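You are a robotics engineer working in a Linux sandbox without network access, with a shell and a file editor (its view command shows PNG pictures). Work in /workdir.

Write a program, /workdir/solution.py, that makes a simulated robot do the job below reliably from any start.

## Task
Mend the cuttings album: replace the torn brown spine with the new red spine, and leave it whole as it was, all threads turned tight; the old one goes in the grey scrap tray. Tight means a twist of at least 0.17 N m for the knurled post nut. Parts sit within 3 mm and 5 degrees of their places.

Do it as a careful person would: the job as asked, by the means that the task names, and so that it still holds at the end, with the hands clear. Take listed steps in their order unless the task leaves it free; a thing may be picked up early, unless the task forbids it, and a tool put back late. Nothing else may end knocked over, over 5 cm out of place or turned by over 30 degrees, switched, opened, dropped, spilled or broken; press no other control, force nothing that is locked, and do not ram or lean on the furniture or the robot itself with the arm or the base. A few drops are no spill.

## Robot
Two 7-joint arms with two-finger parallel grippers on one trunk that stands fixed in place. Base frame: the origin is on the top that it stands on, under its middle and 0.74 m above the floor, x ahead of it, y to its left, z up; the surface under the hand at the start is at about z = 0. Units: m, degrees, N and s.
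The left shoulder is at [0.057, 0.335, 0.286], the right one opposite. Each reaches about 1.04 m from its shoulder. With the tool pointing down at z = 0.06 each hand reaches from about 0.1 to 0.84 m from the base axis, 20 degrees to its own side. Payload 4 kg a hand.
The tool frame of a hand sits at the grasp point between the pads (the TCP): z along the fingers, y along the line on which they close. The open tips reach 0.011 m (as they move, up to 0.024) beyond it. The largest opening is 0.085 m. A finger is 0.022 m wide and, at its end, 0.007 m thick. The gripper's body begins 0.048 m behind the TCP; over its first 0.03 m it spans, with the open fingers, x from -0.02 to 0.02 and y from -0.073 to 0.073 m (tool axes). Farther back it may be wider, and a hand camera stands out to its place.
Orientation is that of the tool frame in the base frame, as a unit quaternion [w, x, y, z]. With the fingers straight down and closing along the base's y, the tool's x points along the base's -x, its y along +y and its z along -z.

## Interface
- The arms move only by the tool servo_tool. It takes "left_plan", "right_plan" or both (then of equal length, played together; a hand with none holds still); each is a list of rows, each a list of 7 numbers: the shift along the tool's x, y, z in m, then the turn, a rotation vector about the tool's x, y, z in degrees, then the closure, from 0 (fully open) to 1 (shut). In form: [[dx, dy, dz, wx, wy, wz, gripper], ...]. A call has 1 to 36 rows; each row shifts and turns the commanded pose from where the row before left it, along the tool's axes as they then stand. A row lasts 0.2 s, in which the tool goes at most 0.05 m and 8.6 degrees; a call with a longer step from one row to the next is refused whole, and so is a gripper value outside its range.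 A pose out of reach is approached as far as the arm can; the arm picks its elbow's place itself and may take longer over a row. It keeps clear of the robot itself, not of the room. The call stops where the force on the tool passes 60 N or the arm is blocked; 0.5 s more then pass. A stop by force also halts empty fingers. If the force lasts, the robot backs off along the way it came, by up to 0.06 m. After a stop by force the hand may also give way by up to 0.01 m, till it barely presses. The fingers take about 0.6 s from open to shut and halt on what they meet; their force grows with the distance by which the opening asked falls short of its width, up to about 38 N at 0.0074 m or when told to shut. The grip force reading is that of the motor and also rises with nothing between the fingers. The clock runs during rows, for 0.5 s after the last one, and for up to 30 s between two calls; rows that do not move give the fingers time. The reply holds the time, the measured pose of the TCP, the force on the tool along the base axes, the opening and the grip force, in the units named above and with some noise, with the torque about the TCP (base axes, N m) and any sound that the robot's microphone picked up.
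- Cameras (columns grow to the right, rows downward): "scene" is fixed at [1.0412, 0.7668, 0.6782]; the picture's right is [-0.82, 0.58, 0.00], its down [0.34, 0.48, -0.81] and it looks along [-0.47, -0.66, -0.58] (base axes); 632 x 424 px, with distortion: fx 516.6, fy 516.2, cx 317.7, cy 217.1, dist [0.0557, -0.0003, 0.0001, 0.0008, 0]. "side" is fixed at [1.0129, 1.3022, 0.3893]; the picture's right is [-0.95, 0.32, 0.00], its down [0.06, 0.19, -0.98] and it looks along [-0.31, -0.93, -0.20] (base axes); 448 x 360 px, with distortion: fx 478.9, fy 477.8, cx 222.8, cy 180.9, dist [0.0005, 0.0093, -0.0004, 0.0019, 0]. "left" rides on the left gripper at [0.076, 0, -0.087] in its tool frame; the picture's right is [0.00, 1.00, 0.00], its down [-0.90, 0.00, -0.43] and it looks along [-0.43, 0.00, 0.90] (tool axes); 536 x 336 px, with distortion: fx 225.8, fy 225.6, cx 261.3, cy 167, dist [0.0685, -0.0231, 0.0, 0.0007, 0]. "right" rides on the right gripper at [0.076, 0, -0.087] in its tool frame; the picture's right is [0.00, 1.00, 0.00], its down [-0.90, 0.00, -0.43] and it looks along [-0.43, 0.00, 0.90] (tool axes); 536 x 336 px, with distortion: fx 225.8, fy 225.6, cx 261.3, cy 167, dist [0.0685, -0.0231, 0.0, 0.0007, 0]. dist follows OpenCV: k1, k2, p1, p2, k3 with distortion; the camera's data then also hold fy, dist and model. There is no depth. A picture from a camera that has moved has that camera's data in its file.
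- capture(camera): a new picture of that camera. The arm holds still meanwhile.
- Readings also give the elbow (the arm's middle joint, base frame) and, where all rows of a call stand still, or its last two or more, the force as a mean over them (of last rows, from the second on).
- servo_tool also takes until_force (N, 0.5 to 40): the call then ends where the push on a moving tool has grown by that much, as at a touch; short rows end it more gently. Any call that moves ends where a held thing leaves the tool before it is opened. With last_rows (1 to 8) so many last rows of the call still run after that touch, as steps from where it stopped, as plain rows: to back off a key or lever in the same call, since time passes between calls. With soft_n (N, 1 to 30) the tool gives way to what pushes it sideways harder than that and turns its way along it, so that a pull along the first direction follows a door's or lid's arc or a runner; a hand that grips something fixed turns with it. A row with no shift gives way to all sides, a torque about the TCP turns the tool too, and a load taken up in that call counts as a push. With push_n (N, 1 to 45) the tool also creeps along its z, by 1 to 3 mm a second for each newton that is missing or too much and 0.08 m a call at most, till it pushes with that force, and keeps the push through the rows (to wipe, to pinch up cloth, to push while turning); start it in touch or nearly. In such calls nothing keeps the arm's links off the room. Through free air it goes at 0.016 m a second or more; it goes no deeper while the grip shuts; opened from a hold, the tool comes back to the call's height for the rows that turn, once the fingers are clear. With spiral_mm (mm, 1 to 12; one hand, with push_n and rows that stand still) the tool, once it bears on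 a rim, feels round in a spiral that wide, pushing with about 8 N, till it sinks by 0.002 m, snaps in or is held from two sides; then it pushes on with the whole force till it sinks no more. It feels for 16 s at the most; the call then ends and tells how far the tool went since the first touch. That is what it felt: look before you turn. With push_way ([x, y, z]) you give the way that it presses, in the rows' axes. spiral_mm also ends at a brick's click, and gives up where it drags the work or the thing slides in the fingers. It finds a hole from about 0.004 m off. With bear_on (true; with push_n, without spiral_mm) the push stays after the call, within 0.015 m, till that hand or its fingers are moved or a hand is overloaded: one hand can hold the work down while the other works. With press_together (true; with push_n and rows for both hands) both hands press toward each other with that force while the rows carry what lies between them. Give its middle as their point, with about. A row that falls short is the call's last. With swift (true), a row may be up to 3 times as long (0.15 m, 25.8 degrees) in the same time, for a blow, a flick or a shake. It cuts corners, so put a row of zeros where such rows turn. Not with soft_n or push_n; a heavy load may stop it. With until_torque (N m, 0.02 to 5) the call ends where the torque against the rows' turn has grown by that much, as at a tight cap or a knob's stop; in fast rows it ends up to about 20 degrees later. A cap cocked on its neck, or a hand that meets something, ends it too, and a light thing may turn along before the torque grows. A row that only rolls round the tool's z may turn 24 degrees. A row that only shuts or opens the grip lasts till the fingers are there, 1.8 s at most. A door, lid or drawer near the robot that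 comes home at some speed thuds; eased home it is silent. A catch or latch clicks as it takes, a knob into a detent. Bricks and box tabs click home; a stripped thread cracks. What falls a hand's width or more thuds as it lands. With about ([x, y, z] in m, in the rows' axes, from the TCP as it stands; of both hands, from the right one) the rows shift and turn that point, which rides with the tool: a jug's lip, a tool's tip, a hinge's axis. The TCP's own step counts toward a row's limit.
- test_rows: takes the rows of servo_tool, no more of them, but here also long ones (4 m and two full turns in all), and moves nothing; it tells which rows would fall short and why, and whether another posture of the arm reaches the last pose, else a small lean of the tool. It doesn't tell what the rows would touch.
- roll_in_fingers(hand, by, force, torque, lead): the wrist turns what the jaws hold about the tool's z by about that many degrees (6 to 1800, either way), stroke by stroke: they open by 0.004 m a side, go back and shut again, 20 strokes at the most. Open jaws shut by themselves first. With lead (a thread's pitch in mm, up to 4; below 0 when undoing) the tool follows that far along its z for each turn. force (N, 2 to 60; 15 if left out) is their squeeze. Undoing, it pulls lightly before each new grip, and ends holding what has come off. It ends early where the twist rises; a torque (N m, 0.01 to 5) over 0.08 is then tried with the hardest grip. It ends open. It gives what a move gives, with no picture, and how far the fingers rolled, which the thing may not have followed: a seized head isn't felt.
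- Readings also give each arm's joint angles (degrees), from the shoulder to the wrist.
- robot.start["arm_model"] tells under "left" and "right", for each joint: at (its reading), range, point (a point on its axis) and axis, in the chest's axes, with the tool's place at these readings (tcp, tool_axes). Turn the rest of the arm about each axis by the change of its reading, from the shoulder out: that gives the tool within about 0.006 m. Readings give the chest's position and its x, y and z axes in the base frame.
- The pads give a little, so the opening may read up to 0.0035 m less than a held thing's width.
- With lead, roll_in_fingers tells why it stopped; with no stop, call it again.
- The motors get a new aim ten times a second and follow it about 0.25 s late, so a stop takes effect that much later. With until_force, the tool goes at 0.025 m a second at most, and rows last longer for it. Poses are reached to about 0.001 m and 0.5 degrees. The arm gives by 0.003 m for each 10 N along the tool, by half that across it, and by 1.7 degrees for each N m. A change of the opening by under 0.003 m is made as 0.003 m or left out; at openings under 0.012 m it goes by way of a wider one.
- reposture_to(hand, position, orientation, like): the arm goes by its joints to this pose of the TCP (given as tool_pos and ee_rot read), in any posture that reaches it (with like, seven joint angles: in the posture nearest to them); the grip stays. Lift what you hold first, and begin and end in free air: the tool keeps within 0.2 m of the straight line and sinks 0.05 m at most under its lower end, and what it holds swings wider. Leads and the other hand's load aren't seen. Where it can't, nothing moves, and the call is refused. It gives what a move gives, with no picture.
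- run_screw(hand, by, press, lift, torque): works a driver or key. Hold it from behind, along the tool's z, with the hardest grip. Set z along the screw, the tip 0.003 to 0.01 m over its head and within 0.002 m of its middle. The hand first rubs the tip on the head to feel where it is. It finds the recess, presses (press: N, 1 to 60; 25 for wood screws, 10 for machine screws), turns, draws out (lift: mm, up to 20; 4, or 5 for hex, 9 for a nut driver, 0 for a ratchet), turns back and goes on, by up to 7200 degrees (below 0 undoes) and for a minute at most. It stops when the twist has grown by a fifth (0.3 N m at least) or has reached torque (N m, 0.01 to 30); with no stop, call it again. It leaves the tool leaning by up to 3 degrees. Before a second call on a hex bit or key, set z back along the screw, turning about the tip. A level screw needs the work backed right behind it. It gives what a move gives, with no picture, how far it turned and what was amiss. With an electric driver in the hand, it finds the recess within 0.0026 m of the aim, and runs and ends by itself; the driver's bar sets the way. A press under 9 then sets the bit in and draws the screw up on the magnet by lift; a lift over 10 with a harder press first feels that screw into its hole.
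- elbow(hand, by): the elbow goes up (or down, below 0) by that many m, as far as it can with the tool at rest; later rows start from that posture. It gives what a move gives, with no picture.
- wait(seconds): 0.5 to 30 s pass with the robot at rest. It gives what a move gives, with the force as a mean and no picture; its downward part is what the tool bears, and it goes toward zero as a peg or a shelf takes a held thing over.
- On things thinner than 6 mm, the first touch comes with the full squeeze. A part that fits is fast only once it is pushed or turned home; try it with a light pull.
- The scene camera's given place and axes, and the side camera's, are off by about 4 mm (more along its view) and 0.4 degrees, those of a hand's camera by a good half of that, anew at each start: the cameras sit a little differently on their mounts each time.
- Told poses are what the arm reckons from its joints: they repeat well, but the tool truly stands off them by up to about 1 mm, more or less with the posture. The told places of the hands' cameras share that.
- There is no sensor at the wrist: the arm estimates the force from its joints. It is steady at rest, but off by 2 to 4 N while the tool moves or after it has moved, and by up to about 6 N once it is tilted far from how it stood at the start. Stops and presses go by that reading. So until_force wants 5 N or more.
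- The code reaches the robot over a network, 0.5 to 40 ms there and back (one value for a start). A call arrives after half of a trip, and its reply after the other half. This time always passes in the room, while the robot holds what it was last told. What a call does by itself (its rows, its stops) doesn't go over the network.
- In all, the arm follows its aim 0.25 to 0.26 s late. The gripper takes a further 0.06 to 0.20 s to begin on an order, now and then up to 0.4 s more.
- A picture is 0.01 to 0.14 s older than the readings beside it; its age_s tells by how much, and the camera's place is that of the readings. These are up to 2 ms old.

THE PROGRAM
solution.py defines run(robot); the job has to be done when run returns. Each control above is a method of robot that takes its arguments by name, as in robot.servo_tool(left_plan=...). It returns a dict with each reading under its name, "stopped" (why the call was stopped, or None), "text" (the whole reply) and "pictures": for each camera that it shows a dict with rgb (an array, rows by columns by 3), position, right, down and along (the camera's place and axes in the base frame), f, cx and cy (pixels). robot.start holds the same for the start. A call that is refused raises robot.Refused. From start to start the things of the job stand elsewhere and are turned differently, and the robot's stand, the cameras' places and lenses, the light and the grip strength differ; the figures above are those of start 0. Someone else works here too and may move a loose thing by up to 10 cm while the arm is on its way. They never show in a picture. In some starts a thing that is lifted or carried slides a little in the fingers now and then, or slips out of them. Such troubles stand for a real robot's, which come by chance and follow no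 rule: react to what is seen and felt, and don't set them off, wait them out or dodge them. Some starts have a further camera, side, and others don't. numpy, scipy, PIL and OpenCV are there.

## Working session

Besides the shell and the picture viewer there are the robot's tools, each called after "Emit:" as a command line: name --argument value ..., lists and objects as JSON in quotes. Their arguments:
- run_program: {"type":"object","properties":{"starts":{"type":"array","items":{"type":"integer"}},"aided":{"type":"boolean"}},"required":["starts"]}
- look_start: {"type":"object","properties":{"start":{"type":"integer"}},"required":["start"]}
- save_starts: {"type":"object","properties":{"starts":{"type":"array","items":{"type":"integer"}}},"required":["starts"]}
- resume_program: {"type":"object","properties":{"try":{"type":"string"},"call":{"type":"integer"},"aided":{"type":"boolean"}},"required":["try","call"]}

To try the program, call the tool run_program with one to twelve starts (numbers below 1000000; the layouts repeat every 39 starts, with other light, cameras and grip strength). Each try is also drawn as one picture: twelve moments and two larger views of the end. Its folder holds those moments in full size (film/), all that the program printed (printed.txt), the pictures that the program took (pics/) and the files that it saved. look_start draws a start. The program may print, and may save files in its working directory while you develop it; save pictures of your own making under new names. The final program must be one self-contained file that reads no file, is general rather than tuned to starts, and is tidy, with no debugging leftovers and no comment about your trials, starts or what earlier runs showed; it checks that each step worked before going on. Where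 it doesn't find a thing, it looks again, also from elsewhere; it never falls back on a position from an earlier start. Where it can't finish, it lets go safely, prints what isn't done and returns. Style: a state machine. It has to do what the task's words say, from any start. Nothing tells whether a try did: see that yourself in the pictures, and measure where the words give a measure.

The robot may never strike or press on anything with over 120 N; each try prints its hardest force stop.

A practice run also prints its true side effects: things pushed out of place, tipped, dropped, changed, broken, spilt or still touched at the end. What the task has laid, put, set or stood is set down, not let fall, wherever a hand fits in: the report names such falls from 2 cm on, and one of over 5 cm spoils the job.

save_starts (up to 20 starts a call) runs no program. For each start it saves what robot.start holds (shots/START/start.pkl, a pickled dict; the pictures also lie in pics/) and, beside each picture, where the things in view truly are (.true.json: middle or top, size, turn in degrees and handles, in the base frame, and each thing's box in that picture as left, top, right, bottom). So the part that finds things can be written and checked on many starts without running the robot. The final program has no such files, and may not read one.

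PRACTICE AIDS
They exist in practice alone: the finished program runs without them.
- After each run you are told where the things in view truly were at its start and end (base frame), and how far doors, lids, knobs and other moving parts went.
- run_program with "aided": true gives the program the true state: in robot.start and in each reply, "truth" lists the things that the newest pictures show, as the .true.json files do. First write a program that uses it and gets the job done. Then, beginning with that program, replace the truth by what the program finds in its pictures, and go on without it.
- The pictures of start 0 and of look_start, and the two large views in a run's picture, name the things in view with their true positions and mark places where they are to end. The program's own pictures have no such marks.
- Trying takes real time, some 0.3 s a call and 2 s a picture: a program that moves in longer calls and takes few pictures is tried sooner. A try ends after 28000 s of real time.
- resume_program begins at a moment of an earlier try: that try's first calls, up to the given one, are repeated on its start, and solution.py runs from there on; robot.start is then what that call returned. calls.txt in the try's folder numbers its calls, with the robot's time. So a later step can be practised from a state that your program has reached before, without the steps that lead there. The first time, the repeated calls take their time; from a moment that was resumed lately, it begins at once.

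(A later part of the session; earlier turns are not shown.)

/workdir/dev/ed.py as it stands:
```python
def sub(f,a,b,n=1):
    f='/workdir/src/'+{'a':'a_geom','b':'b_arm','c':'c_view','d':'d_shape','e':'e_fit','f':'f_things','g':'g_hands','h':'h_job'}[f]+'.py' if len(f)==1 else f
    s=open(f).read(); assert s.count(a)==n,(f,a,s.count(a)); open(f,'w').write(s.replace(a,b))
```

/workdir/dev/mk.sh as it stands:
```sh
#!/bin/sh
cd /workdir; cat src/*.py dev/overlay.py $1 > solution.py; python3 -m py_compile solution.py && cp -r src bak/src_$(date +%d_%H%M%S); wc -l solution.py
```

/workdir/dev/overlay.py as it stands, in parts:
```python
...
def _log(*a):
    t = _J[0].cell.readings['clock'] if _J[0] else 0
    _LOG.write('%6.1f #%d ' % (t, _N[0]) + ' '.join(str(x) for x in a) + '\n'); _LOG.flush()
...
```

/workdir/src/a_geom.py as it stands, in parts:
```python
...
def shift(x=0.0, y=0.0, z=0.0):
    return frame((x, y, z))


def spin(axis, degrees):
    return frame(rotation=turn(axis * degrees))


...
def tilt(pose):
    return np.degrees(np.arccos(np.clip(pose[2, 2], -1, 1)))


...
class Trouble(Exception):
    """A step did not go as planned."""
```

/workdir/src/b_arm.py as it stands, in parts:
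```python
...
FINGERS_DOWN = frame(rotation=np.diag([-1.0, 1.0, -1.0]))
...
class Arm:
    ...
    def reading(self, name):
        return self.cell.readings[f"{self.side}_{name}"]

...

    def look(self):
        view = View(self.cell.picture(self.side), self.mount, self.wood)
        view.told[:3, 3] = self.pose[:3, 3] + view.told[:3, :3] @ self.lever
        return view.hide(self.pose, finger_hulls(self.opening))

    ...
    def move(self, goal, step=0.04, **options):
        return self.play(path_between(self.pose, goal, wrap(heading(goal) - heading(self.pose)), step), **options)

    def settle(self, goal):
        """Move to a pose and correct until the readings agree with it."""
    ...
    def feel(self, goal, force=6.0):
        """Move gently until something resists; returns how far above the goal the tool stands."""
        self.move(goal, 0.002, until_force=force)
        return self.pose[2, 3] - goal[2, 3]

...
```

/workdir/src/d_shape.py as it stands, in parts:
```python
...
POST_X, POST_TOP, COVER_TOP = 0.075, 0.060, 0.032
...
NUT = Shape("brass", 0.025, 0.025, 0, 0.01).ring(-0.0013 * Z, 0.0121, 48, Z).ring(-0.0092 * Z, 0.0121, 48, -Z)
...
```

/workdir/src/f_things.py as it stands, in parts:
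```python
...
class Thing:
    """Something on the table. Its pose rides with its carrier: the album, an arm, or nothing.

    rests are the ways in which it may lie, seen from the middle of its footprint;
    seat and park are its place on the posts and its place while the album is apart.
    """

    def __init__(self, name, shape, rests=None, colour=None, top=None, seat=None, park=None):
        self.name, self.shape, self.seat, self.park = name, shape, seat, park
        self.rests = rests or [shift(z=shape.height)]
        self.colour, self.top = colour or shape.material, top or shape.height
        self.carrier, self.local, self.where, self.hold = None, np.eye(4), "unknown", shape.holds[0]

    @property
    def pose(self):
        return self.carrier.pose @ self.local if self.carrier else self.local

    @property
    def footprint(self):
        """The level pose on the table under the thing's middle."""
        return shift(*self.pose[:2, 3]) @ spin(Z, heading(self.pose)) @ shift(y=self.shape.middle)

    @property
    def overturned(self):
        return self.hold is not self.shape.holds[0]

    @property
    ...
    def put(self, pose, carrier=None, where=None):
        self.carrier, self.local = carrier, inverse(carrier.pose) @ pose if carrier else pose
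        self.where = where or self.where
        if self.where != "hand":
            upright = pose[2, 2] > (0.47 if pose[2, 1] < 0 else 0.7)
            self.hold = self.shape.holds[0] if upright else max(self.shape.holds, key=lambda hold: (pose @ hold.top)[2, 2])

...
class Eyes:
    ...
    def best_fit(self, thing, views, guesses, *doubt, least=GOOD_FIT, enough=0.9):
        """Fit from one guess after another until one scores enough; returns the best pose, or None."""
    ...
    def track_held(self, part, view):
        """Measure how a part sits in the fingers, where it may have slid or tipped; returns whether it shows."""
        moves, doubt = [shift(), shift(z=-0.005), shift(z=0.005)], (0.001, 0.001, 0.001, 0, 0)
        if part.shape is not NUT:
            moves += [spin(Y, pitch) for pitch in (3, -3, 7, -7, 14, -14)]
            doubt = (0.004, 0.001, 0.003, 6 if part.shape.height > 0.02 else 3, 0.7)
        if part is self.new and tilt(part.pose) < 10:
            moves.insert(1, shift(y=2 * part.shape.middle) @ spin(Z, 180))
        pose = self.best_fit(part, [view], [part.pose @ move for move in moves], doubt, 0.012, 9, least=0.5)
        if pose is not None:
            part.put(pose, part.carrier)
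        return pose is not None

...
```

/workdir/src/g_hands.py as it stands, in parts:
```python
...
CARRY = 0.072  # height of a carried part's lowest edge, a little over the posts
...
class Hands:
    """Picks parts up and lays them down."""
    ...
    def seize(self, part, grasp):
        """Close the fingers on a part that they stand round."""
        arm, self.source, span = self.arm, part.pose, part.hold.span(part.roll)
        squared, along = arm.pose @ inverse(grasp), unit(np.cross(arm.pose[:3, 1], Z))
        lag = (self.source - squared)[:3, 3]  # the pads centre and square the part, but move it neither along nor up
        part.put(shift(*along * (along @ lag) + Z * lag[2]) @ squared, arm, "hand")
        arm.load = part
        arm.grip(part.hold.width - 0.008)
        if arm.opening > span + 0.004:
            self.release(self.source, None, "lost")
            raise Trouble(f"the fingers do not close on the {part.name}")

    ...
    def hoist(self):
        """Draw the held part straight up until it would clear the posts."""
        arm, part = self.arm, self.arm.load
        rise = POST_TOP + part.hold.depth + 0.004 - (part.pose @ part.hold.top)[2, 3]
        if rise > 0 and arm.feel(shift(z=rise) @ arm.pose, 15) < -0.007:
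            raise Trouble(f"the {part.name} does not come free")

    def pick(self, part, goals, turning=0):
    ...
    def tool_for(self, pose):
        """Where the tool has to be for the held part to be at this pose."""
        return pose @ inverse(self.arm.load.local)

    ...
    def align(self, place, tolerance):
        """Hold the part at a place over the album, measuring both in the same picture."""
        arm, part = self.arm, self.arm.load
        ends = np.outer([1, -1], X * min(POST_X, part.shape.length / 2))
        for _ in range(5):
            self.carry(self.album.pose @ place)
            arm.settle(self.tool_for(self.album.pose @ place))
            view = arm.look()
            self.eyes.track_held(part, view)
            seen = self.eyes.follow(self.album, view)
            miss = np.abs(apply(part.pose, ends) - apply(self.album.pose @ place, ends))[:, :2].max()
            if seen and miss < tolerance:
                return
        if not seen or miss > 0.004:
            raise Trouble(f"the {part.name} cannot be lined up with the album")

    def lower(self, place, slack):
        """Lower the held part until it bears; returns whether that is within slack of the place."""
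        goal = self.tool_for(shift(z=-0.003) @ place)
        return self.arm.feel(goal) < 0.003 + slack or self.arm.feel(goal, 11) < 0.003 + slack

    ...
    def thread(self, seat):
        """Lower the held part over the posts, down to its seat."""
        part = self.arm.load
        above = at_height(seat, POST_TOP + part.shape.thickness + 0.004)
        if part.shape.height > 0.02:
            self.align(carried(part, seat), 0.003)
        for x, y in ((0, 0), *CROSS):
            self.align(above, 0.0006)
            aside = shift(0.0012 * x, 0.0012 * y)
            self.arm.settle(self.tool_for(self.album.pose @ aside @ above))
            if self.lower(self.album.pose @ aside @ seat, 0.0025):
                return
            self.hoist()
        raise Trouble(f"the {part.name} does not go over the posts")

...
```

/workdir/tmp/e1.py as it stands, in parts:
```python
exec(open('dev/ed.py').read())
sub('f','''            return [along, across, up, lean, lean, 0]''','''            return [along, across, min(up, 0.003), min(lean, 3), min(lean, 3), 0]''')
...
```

```bash
cd /workdir; cat > tmp/e2.py <<'EOF'
exec(open('dev/ed.py').read())
sub('f','''        moves, doubt = [shift(), shift(z=-0.005), shift(z=0.005)], (0.001, 0.001, 0.001, 0, 0)
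        if part.shape is not NUT:
            moves += [spin(Y, pitch) for pitch in (3, -3, 7, -7, 14, -14)]
            doubt = (0.004, 0.001, 0.003, 6 if part.shape.height > 0.02 else 3, 0.7)
        if part is self.new and tilt(part.pose) < 10:
            moves.insert(1, shift(y=2 * part.shape.middle) @ spin(Z, 180))
        pose = self.best_fit(part, [view], [part.pose @ move for move in moves], doubt, 0.012, 9, least=0.5)
''','''        if part.shape is NUT:  # too little of it shows to tell its height, so trust the grasp
            guesses = [part.carrier.pose @ part.seized @ shift(z=-slid) for slid in (0, 0.003, 0.006)]
            doubt = (0.001, 0.001, 0.001, 0, 0)
        else:
            moves = [shift(), shift(z=-0.005), shift(z=0.005), *(spin(Y, pitch) for pitch in (3, -3, 7, -7, 14, -14))]
            if part is self.new and tilt(part.pose) < 10:
                moves.insert(1, shift(y=2 * part.shape.middle) @ spin(Z, 180))
            guesses = [part.pose @ move for move in moves]
            doubt = (0.004, 0.001, 0.003, 6 if part.shape.height > 0.02 else 3, 0.7)
        pose = self.best_fit(part, [view], guesses, doubt, 0.012, 9, least=0.5)
''')
sub('f','''        self.carrier, self.local, self.where, self.hold = None, np.eye(4), "unknown", shape.holds[0]
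''','''        self.carrier, self.local, self.seized = None, np.eye(4), None
        self.where, self.hold = "unknown", shape.holds[0]
''')
sub('f','''    seat and park are its place on the posts and its place while the album is apart.
''','''    seat and park are its place on the posts and its place while the album is apart;
    seized is how it sat in the fingers when they last closed on it.
''')
sub('g','''        arm.load = part
''','''        arm.load, part.seized = part, part.local
''')
sub('g','''        """Draw the held part straight up until it would clear the posts."""
        arm, part = self.arm, self.arm.load
        rise = POST_TOP + part.hold.depth + 0.004 - (part.pose @ part.hold.top)[2, 3]
        if rise > 0 and arm.feel(shift(z=rise) @ arm.pose, 15) < -0.007:
            raise Trouble(f"the {part.name} does not come free")
''','''        """Draw the held part straight up until it clears the posts. An arm that was pressing falls short at first."""
        arm, part = self.arm, self.arm.load
        goal = shift(z=CARRY + part.hold.depth - (part.pose @ part.hold.top)[2, 3]) @ arm.pose
        for _ in range(3):
            if arm.pose[2, 3] > goal[2, 3] - 0.003 or arm.move(goal, 0.002, until_force=15):
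                break
        if arm.pose[2, 3] < goal[2, 3] - 0.01:
            raise Trouble(f"the {part.name} does not come free")
''')
sub('g','''            arm.settle(self.tool_for(self.album.pose @ place))
            view = arm.look()
''','''            arm.settle(self.tool_for(self.album.pose @ place))
            if arm.pressing:
                raise Trouble(f"the {part.name} has caught on something")
            view = arm.look()
''')
sub('b','''    def look(self):''','''    @property
    def pressing(self):
        """Whether the tool bears on something; the force reads less truly the more the tool leans."""
        return self.reading("contact_force")[2] > 4.5 + tilt(self.pose @ FINGERS_DOWN) / 15

    def look(self):''')
sub('g','''POST_TOP + part.shape.thickness + 0.004)''','''POST_TOP + part.shape.thickness + 0.006)''')
sub('g','''        goal = self.tool_for(shift(z=-0.003) @ place)
        return self.arm.feel(goal) < 0.003 + slack or self.arm.feel(goal, 11) < 0.003 + slack''','''        goal = self.tool_for(shift(z=-0.004) @ place)
        return self.arm.feel(goal) < 0.004 + slack or self.arm.feel(goal, 11) < 0.004 + slack''')
EOF
python3 tmp/e2.py; grep -a -h 'lowered' runs/028*/log.txt | awk '{print $4, $7}' | sort | awk '{a[$1]=a[$1]" "$2} END{for(k in a) print k, a[k]}' | cut -c1-1500; grep -a -B12 -A12 'lowered False' runs/028_start181/log.txt runs/028_start186/log.txt | cut -d- -f2- | cut -c1-150
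```

```text
True  -0.0 -0.0 -0.0 -0.0 -0.1 -0.1 -0.1 -0.1 -0.2 -0.2 -0.2 -0.2 -0.2 -0.3 -0.3 -0.3 -0.3 -0.3 -0.3 -0.4 -0.4 -0.4 -0.4 -0.4 -0.4 -0.4 -0.4 -0.5 -0.6 -0.6 -0.6 -0.6 -0.7 -0.7 -0.7 -0.7 -0.7 -0.7 -0.8 -0.8 -0.8 -0.9 -0.9 -1.0 -1.0 -1.0 -1.1 -1.1 -1.1 -1.2 -1.3 -1.4 -1.4 -1.5 -1.9 -1.9 -1.9 -2.1 -2.1 -2.2 -2.2 -2.4 -2.4 -2.5 -2.6 -2.8 -2.9 -3.0 -3.0 -3.1 -3.2 -3.2 -3.4 -3.4 -3.4 -3.5 -3.6 -3.7 0.0 0.0 0.0 0.0 0.0 0.1 0.1 0.1 0.1 0.2 0.2 0.2 0.2 0.2 0.2 0.2 0.2 0.3 0.3 0.3 0.3 0.3 0.3 0.3 0.3 0.4 0.4 0.4 0.4 0.4 0.5 0.5 0.5 0.6 0.6 0.7 0.7 0.7 0.7 0.7 0.8 0.8 0.9 1.1 1.3 1.3 1.7 1.9
False  25.1 25.1 7.6
 685.8 #276    fit136 red loose 0.98 d 0.4 -0.5 -1.0 y0.1 p-0.3 r-0.8
 694.4 #283   around red spine -0.5 0.3 -0.4 y-0.0 p-0.1 r0.3
 700.9 #287    fit139 red hand 0.97 d 0.6 -0.1 -1.0 y0.1 p-0.2 r-0.1
 700.9 #287   held red spine True 1.1 1.9 -15.8 y0.1 p-0.2 r-0.1 w43.5
 707.2 #294    fit142 red hand 0.99 d -0.1 0.1 0.3 y-0.0 p0.1 r-0.2
 707.2 #294   held red spine True 1.0 2.0 -15.4 y0.1 p-0.1 r-0.3 w43.5
 707.2 #294    fit143 album loose 1.00 d 0.4 -0.1 0.0 y0.1 p0.0 r0.0
 713.3 #301    fit146 red hand 0.99 d -0.0 0.1 -0.0 y0.1 p0.0 r-0.0
 713.3 #301   held red spine True 1.0 2.1 -15.5 y0.2 p-0.1 r-0.3 w43.5
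 713.3 #301    fit147 album loose 0.97 d 0.2 0.1 0.0 y0.0 p0.0 r0.0
 718.2 #306    servo r  stopped in row 6 (right hand): the force on the tool changed by as muc z81.3 w43.5 F [-0.6, 0.6, -0.3] J3,7 18 -68
 719.7 #307    servo r  stopped in row 5 (right hand): the force on the tool changed by as muc z80.6 w43.5 F [0.1, 1.9, -1.7] J3,7 18 -68
0.2 -0.6 25.1 y0.1 p0.0 r-0.1
 725.4 #315    fit150 red hand 0.99 d -0.7 0.0 0.3 y0.0 p-0.7 r0.1
 725.4 #315   held red spine True 0.3 2.2 -15.2 y0.2 p-0.8 r-0.2 w43.5
 725.4 #315    fit151 album loose 0.97 d 0.2 -0.2 -0.0 y-0.0 p0.0 r0.0
 729.2 #321    fit154 red hand 0.99 d -0.0 0.0 0.1 y0.0 p-0.1 r0.0
 729.2 #321   held red spine True 0.3 2.2 -15.1 y0.2 p-0.9 r-0.1 w43.5
 729.2 #321    fit155 album loose 0.97 d -0.3 0.3 -0.1 y-0.0 p0.0 r0.0
 736.6 #326   lowered True -0.7 -0.1 -0.6 y0.1 p-0.4 r0.5
 736.6 #326   release red spine seat
 739.3 #329    fit158 album loose 0.98 d 0.0 -0.7 -0.1 y-0.0 p0.0 r0.0
 739.3 #329    fit159 red seat 0.95 d -0.1 -0.1 -1.0 y0.0 p0.0 r0.0
 739.3 #329 FIT_STRIP
 739.3 #329   plan packing strip right (0, 0, 0)
-
 659.4 #274    fit132 red loose 0.98 d -0.0 0.1 -0.4 y-0.0 p-0.3 r-0.3
 667.8 #281   around red spine -1.0 0.2 -1.1 y-0.1 p-0.1 r0.4
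 674.5 #285    fit135 red hand 0.99 d -0.1 -0.2 -0.0 y-0.5 p-0.4 r-1.6
 674.5 #285   held red spine True 0.1 1.9 -15.3 y-0.5 p-6.4 r-1.6 w43.7
 683.8 #294    fit138 red hand 1.00 d 0.5 0.2 -0.3 y0.1 p0.1 r0.1
 683.8 #294   held red spine True 0.7 2.1 -15.6 y-0.3 p-6.2 r-1.5 w43.7
 683.8 #294    fit139 album loose 1.00 d -0.1 0.3 0.0 y0.2 p0.0 r0.0
 688.3 #301    fit142 red hand 0.99 d -0.0 0.1 0.1 y0.2 p0.1 r0.0
 688.3 #301   held red spine True 0.7 2.1 -15.5 y-0.2 p-6.2 r-1.4 w43.7
 688.3 #301    fit143 album loose 0.96 d -0.1 -0.3 0.1 y-0.0 p0.0 r0.0
 693.0 #306    servo l  stopped in row 6 (left hand): the force on the tool changed by as much z82.5 w43.7 F [0.3, -1.3, 0.5] J3,7 8 48
 694.7 #307    servo l  stopped in row 6 (left hand): the force on the tool changed by as much z80.6 w43.7 F [0.0, -0.4, 0.9] J3,7 8 48
0.7 25.1 y0.1 p-0.2 r-0.3
 699.7 #314    fit146 red hand 0.98 d 0.0 0.0 -0.0 y0.0 p-0.5 r0.3
 699.7 #314   held red spine True 0.7 2.2 -15.5 y-0.2 p-6.7 r-1.1 w43.7
 699.7 #314    fit147 album loose 0.95 d -0.0 -0.1 0.1 y-0.0 p0.0 r0.0
 704.1 #321    fit150 red hand 0.99 d -0.0 0.0 -0.0 y-0.1 p0.0 r-0.1
 704.1 #321   held red spine True 0.6 2.2 -15.5 y-0.3 p-6.6 r-1.2 w43.7
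 704.1 #321    fit151 album loose 0.99 d 0.0 0.1 0.1 y0.0 p0.0 r0.0
 708.0 #327    fit154 red hand 1.00 d 0.0 -0.0 0.0 y0.1 p-0.0 r0.1
 708.0 #327   held red spine True 0.6 2.1 -15.5 y-0.2 p-6.6 r-1.2 w43.7
 708.0 #327    fit155 album loose 0.98 d -0.2 0.1 0.2 y-0.0 p0.0 r0.0
 711.0 #332    fit158 red hand 0.99 d 0.0 0.0 0.0 y0.0 p0.0 r0.0
 711.0 #332   held red spine True 0.7 2.1 -15.5 y-0.2 p-6.6 r-1.1 w43.7
 711.0 #332    fit159 album loose 0.95 d -0.0 -0.1 0.0 y0.0 p0.0 r0.0
```

```bash
cd /workdir; cat > dev/slide.py <<'EOF'


# ================================================================ dev: practise with parts that sit lower in the fingers than the program thinks
_RNG = [None]
_seize = Hands.seize
def _sliding(self, part, grasp):
    if _RNG[0] is None: _RNG[0] = np.random.default_rng(int(abs(self.album.pose[:3].sum()) * 1e7))
    r, s = _RNG[0], 0.0
    if not part.standing and not part.overturned and part.roll < 1 and not (part.shape is NUT and part.where == 'seat') and r.random() < (0.9 if part.shape is NUT else 0.5):
        s = r.uniform(0.002, part.hold.depth - 0.0035); before = self.arm.pose
        self.arm.settle(shift(z=s) @ self.arm.pose); s = self.arm.pose[2, 3] - before[2, 3]
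    _seize(self, part, grasp)
    if s:
        part.put(shift(z=s) @ part.pose, self.arm); part.seized = part.local; _log('  SLIDE', part.name, '%.1f' % (s * 1e3))
Hands.seize = _sliding
EOF
python3 dev/mock.py 0 2 22 30 | cut -c1-200; sh dev/mk.sh dev/slide.py
```

```text
0 J6 49..102 oth 0.21 t886 long 0.724 short 0.430 tw 115 base 0.30 leaf 0.14 ham 0.06 wall 0.17 nut:l nut:l bar:l str:l bro:l+6 red:l str:l bar:l nut:l nut:l 
2 J6 26..102 oth 0.19 t936 long 0.724 short 0.430 tw 174 base 0.30 leaf 0.09 ham 0.04 wall 0.14 nut:l nut:l bar:l str:l bro:r red:ld18 red:l str:l bar:l nut:l nut:l {'twist': 'SURVEY'}
22 J6 44..107 oth 0.29 t907 long 0.724 short 0.313 tw 128 base 0.07 leaf 0.04 ham 0.30 wall 0.30 nut:r nut:r bar:r str:r bro:l-6 red:r-6@2 str:r bar:r nut:r nut:r 
30 J6 47..102 oth 0.30 t913 long 0.724 short 0.430 tw 123 base 0.30 leaf 0.05 ham 0.30 wall 0.25 nut:l nut:r bar:r str:r bro:r red:l+6 str:r bar:r nut:r nut:r 
1589 solution.py
```

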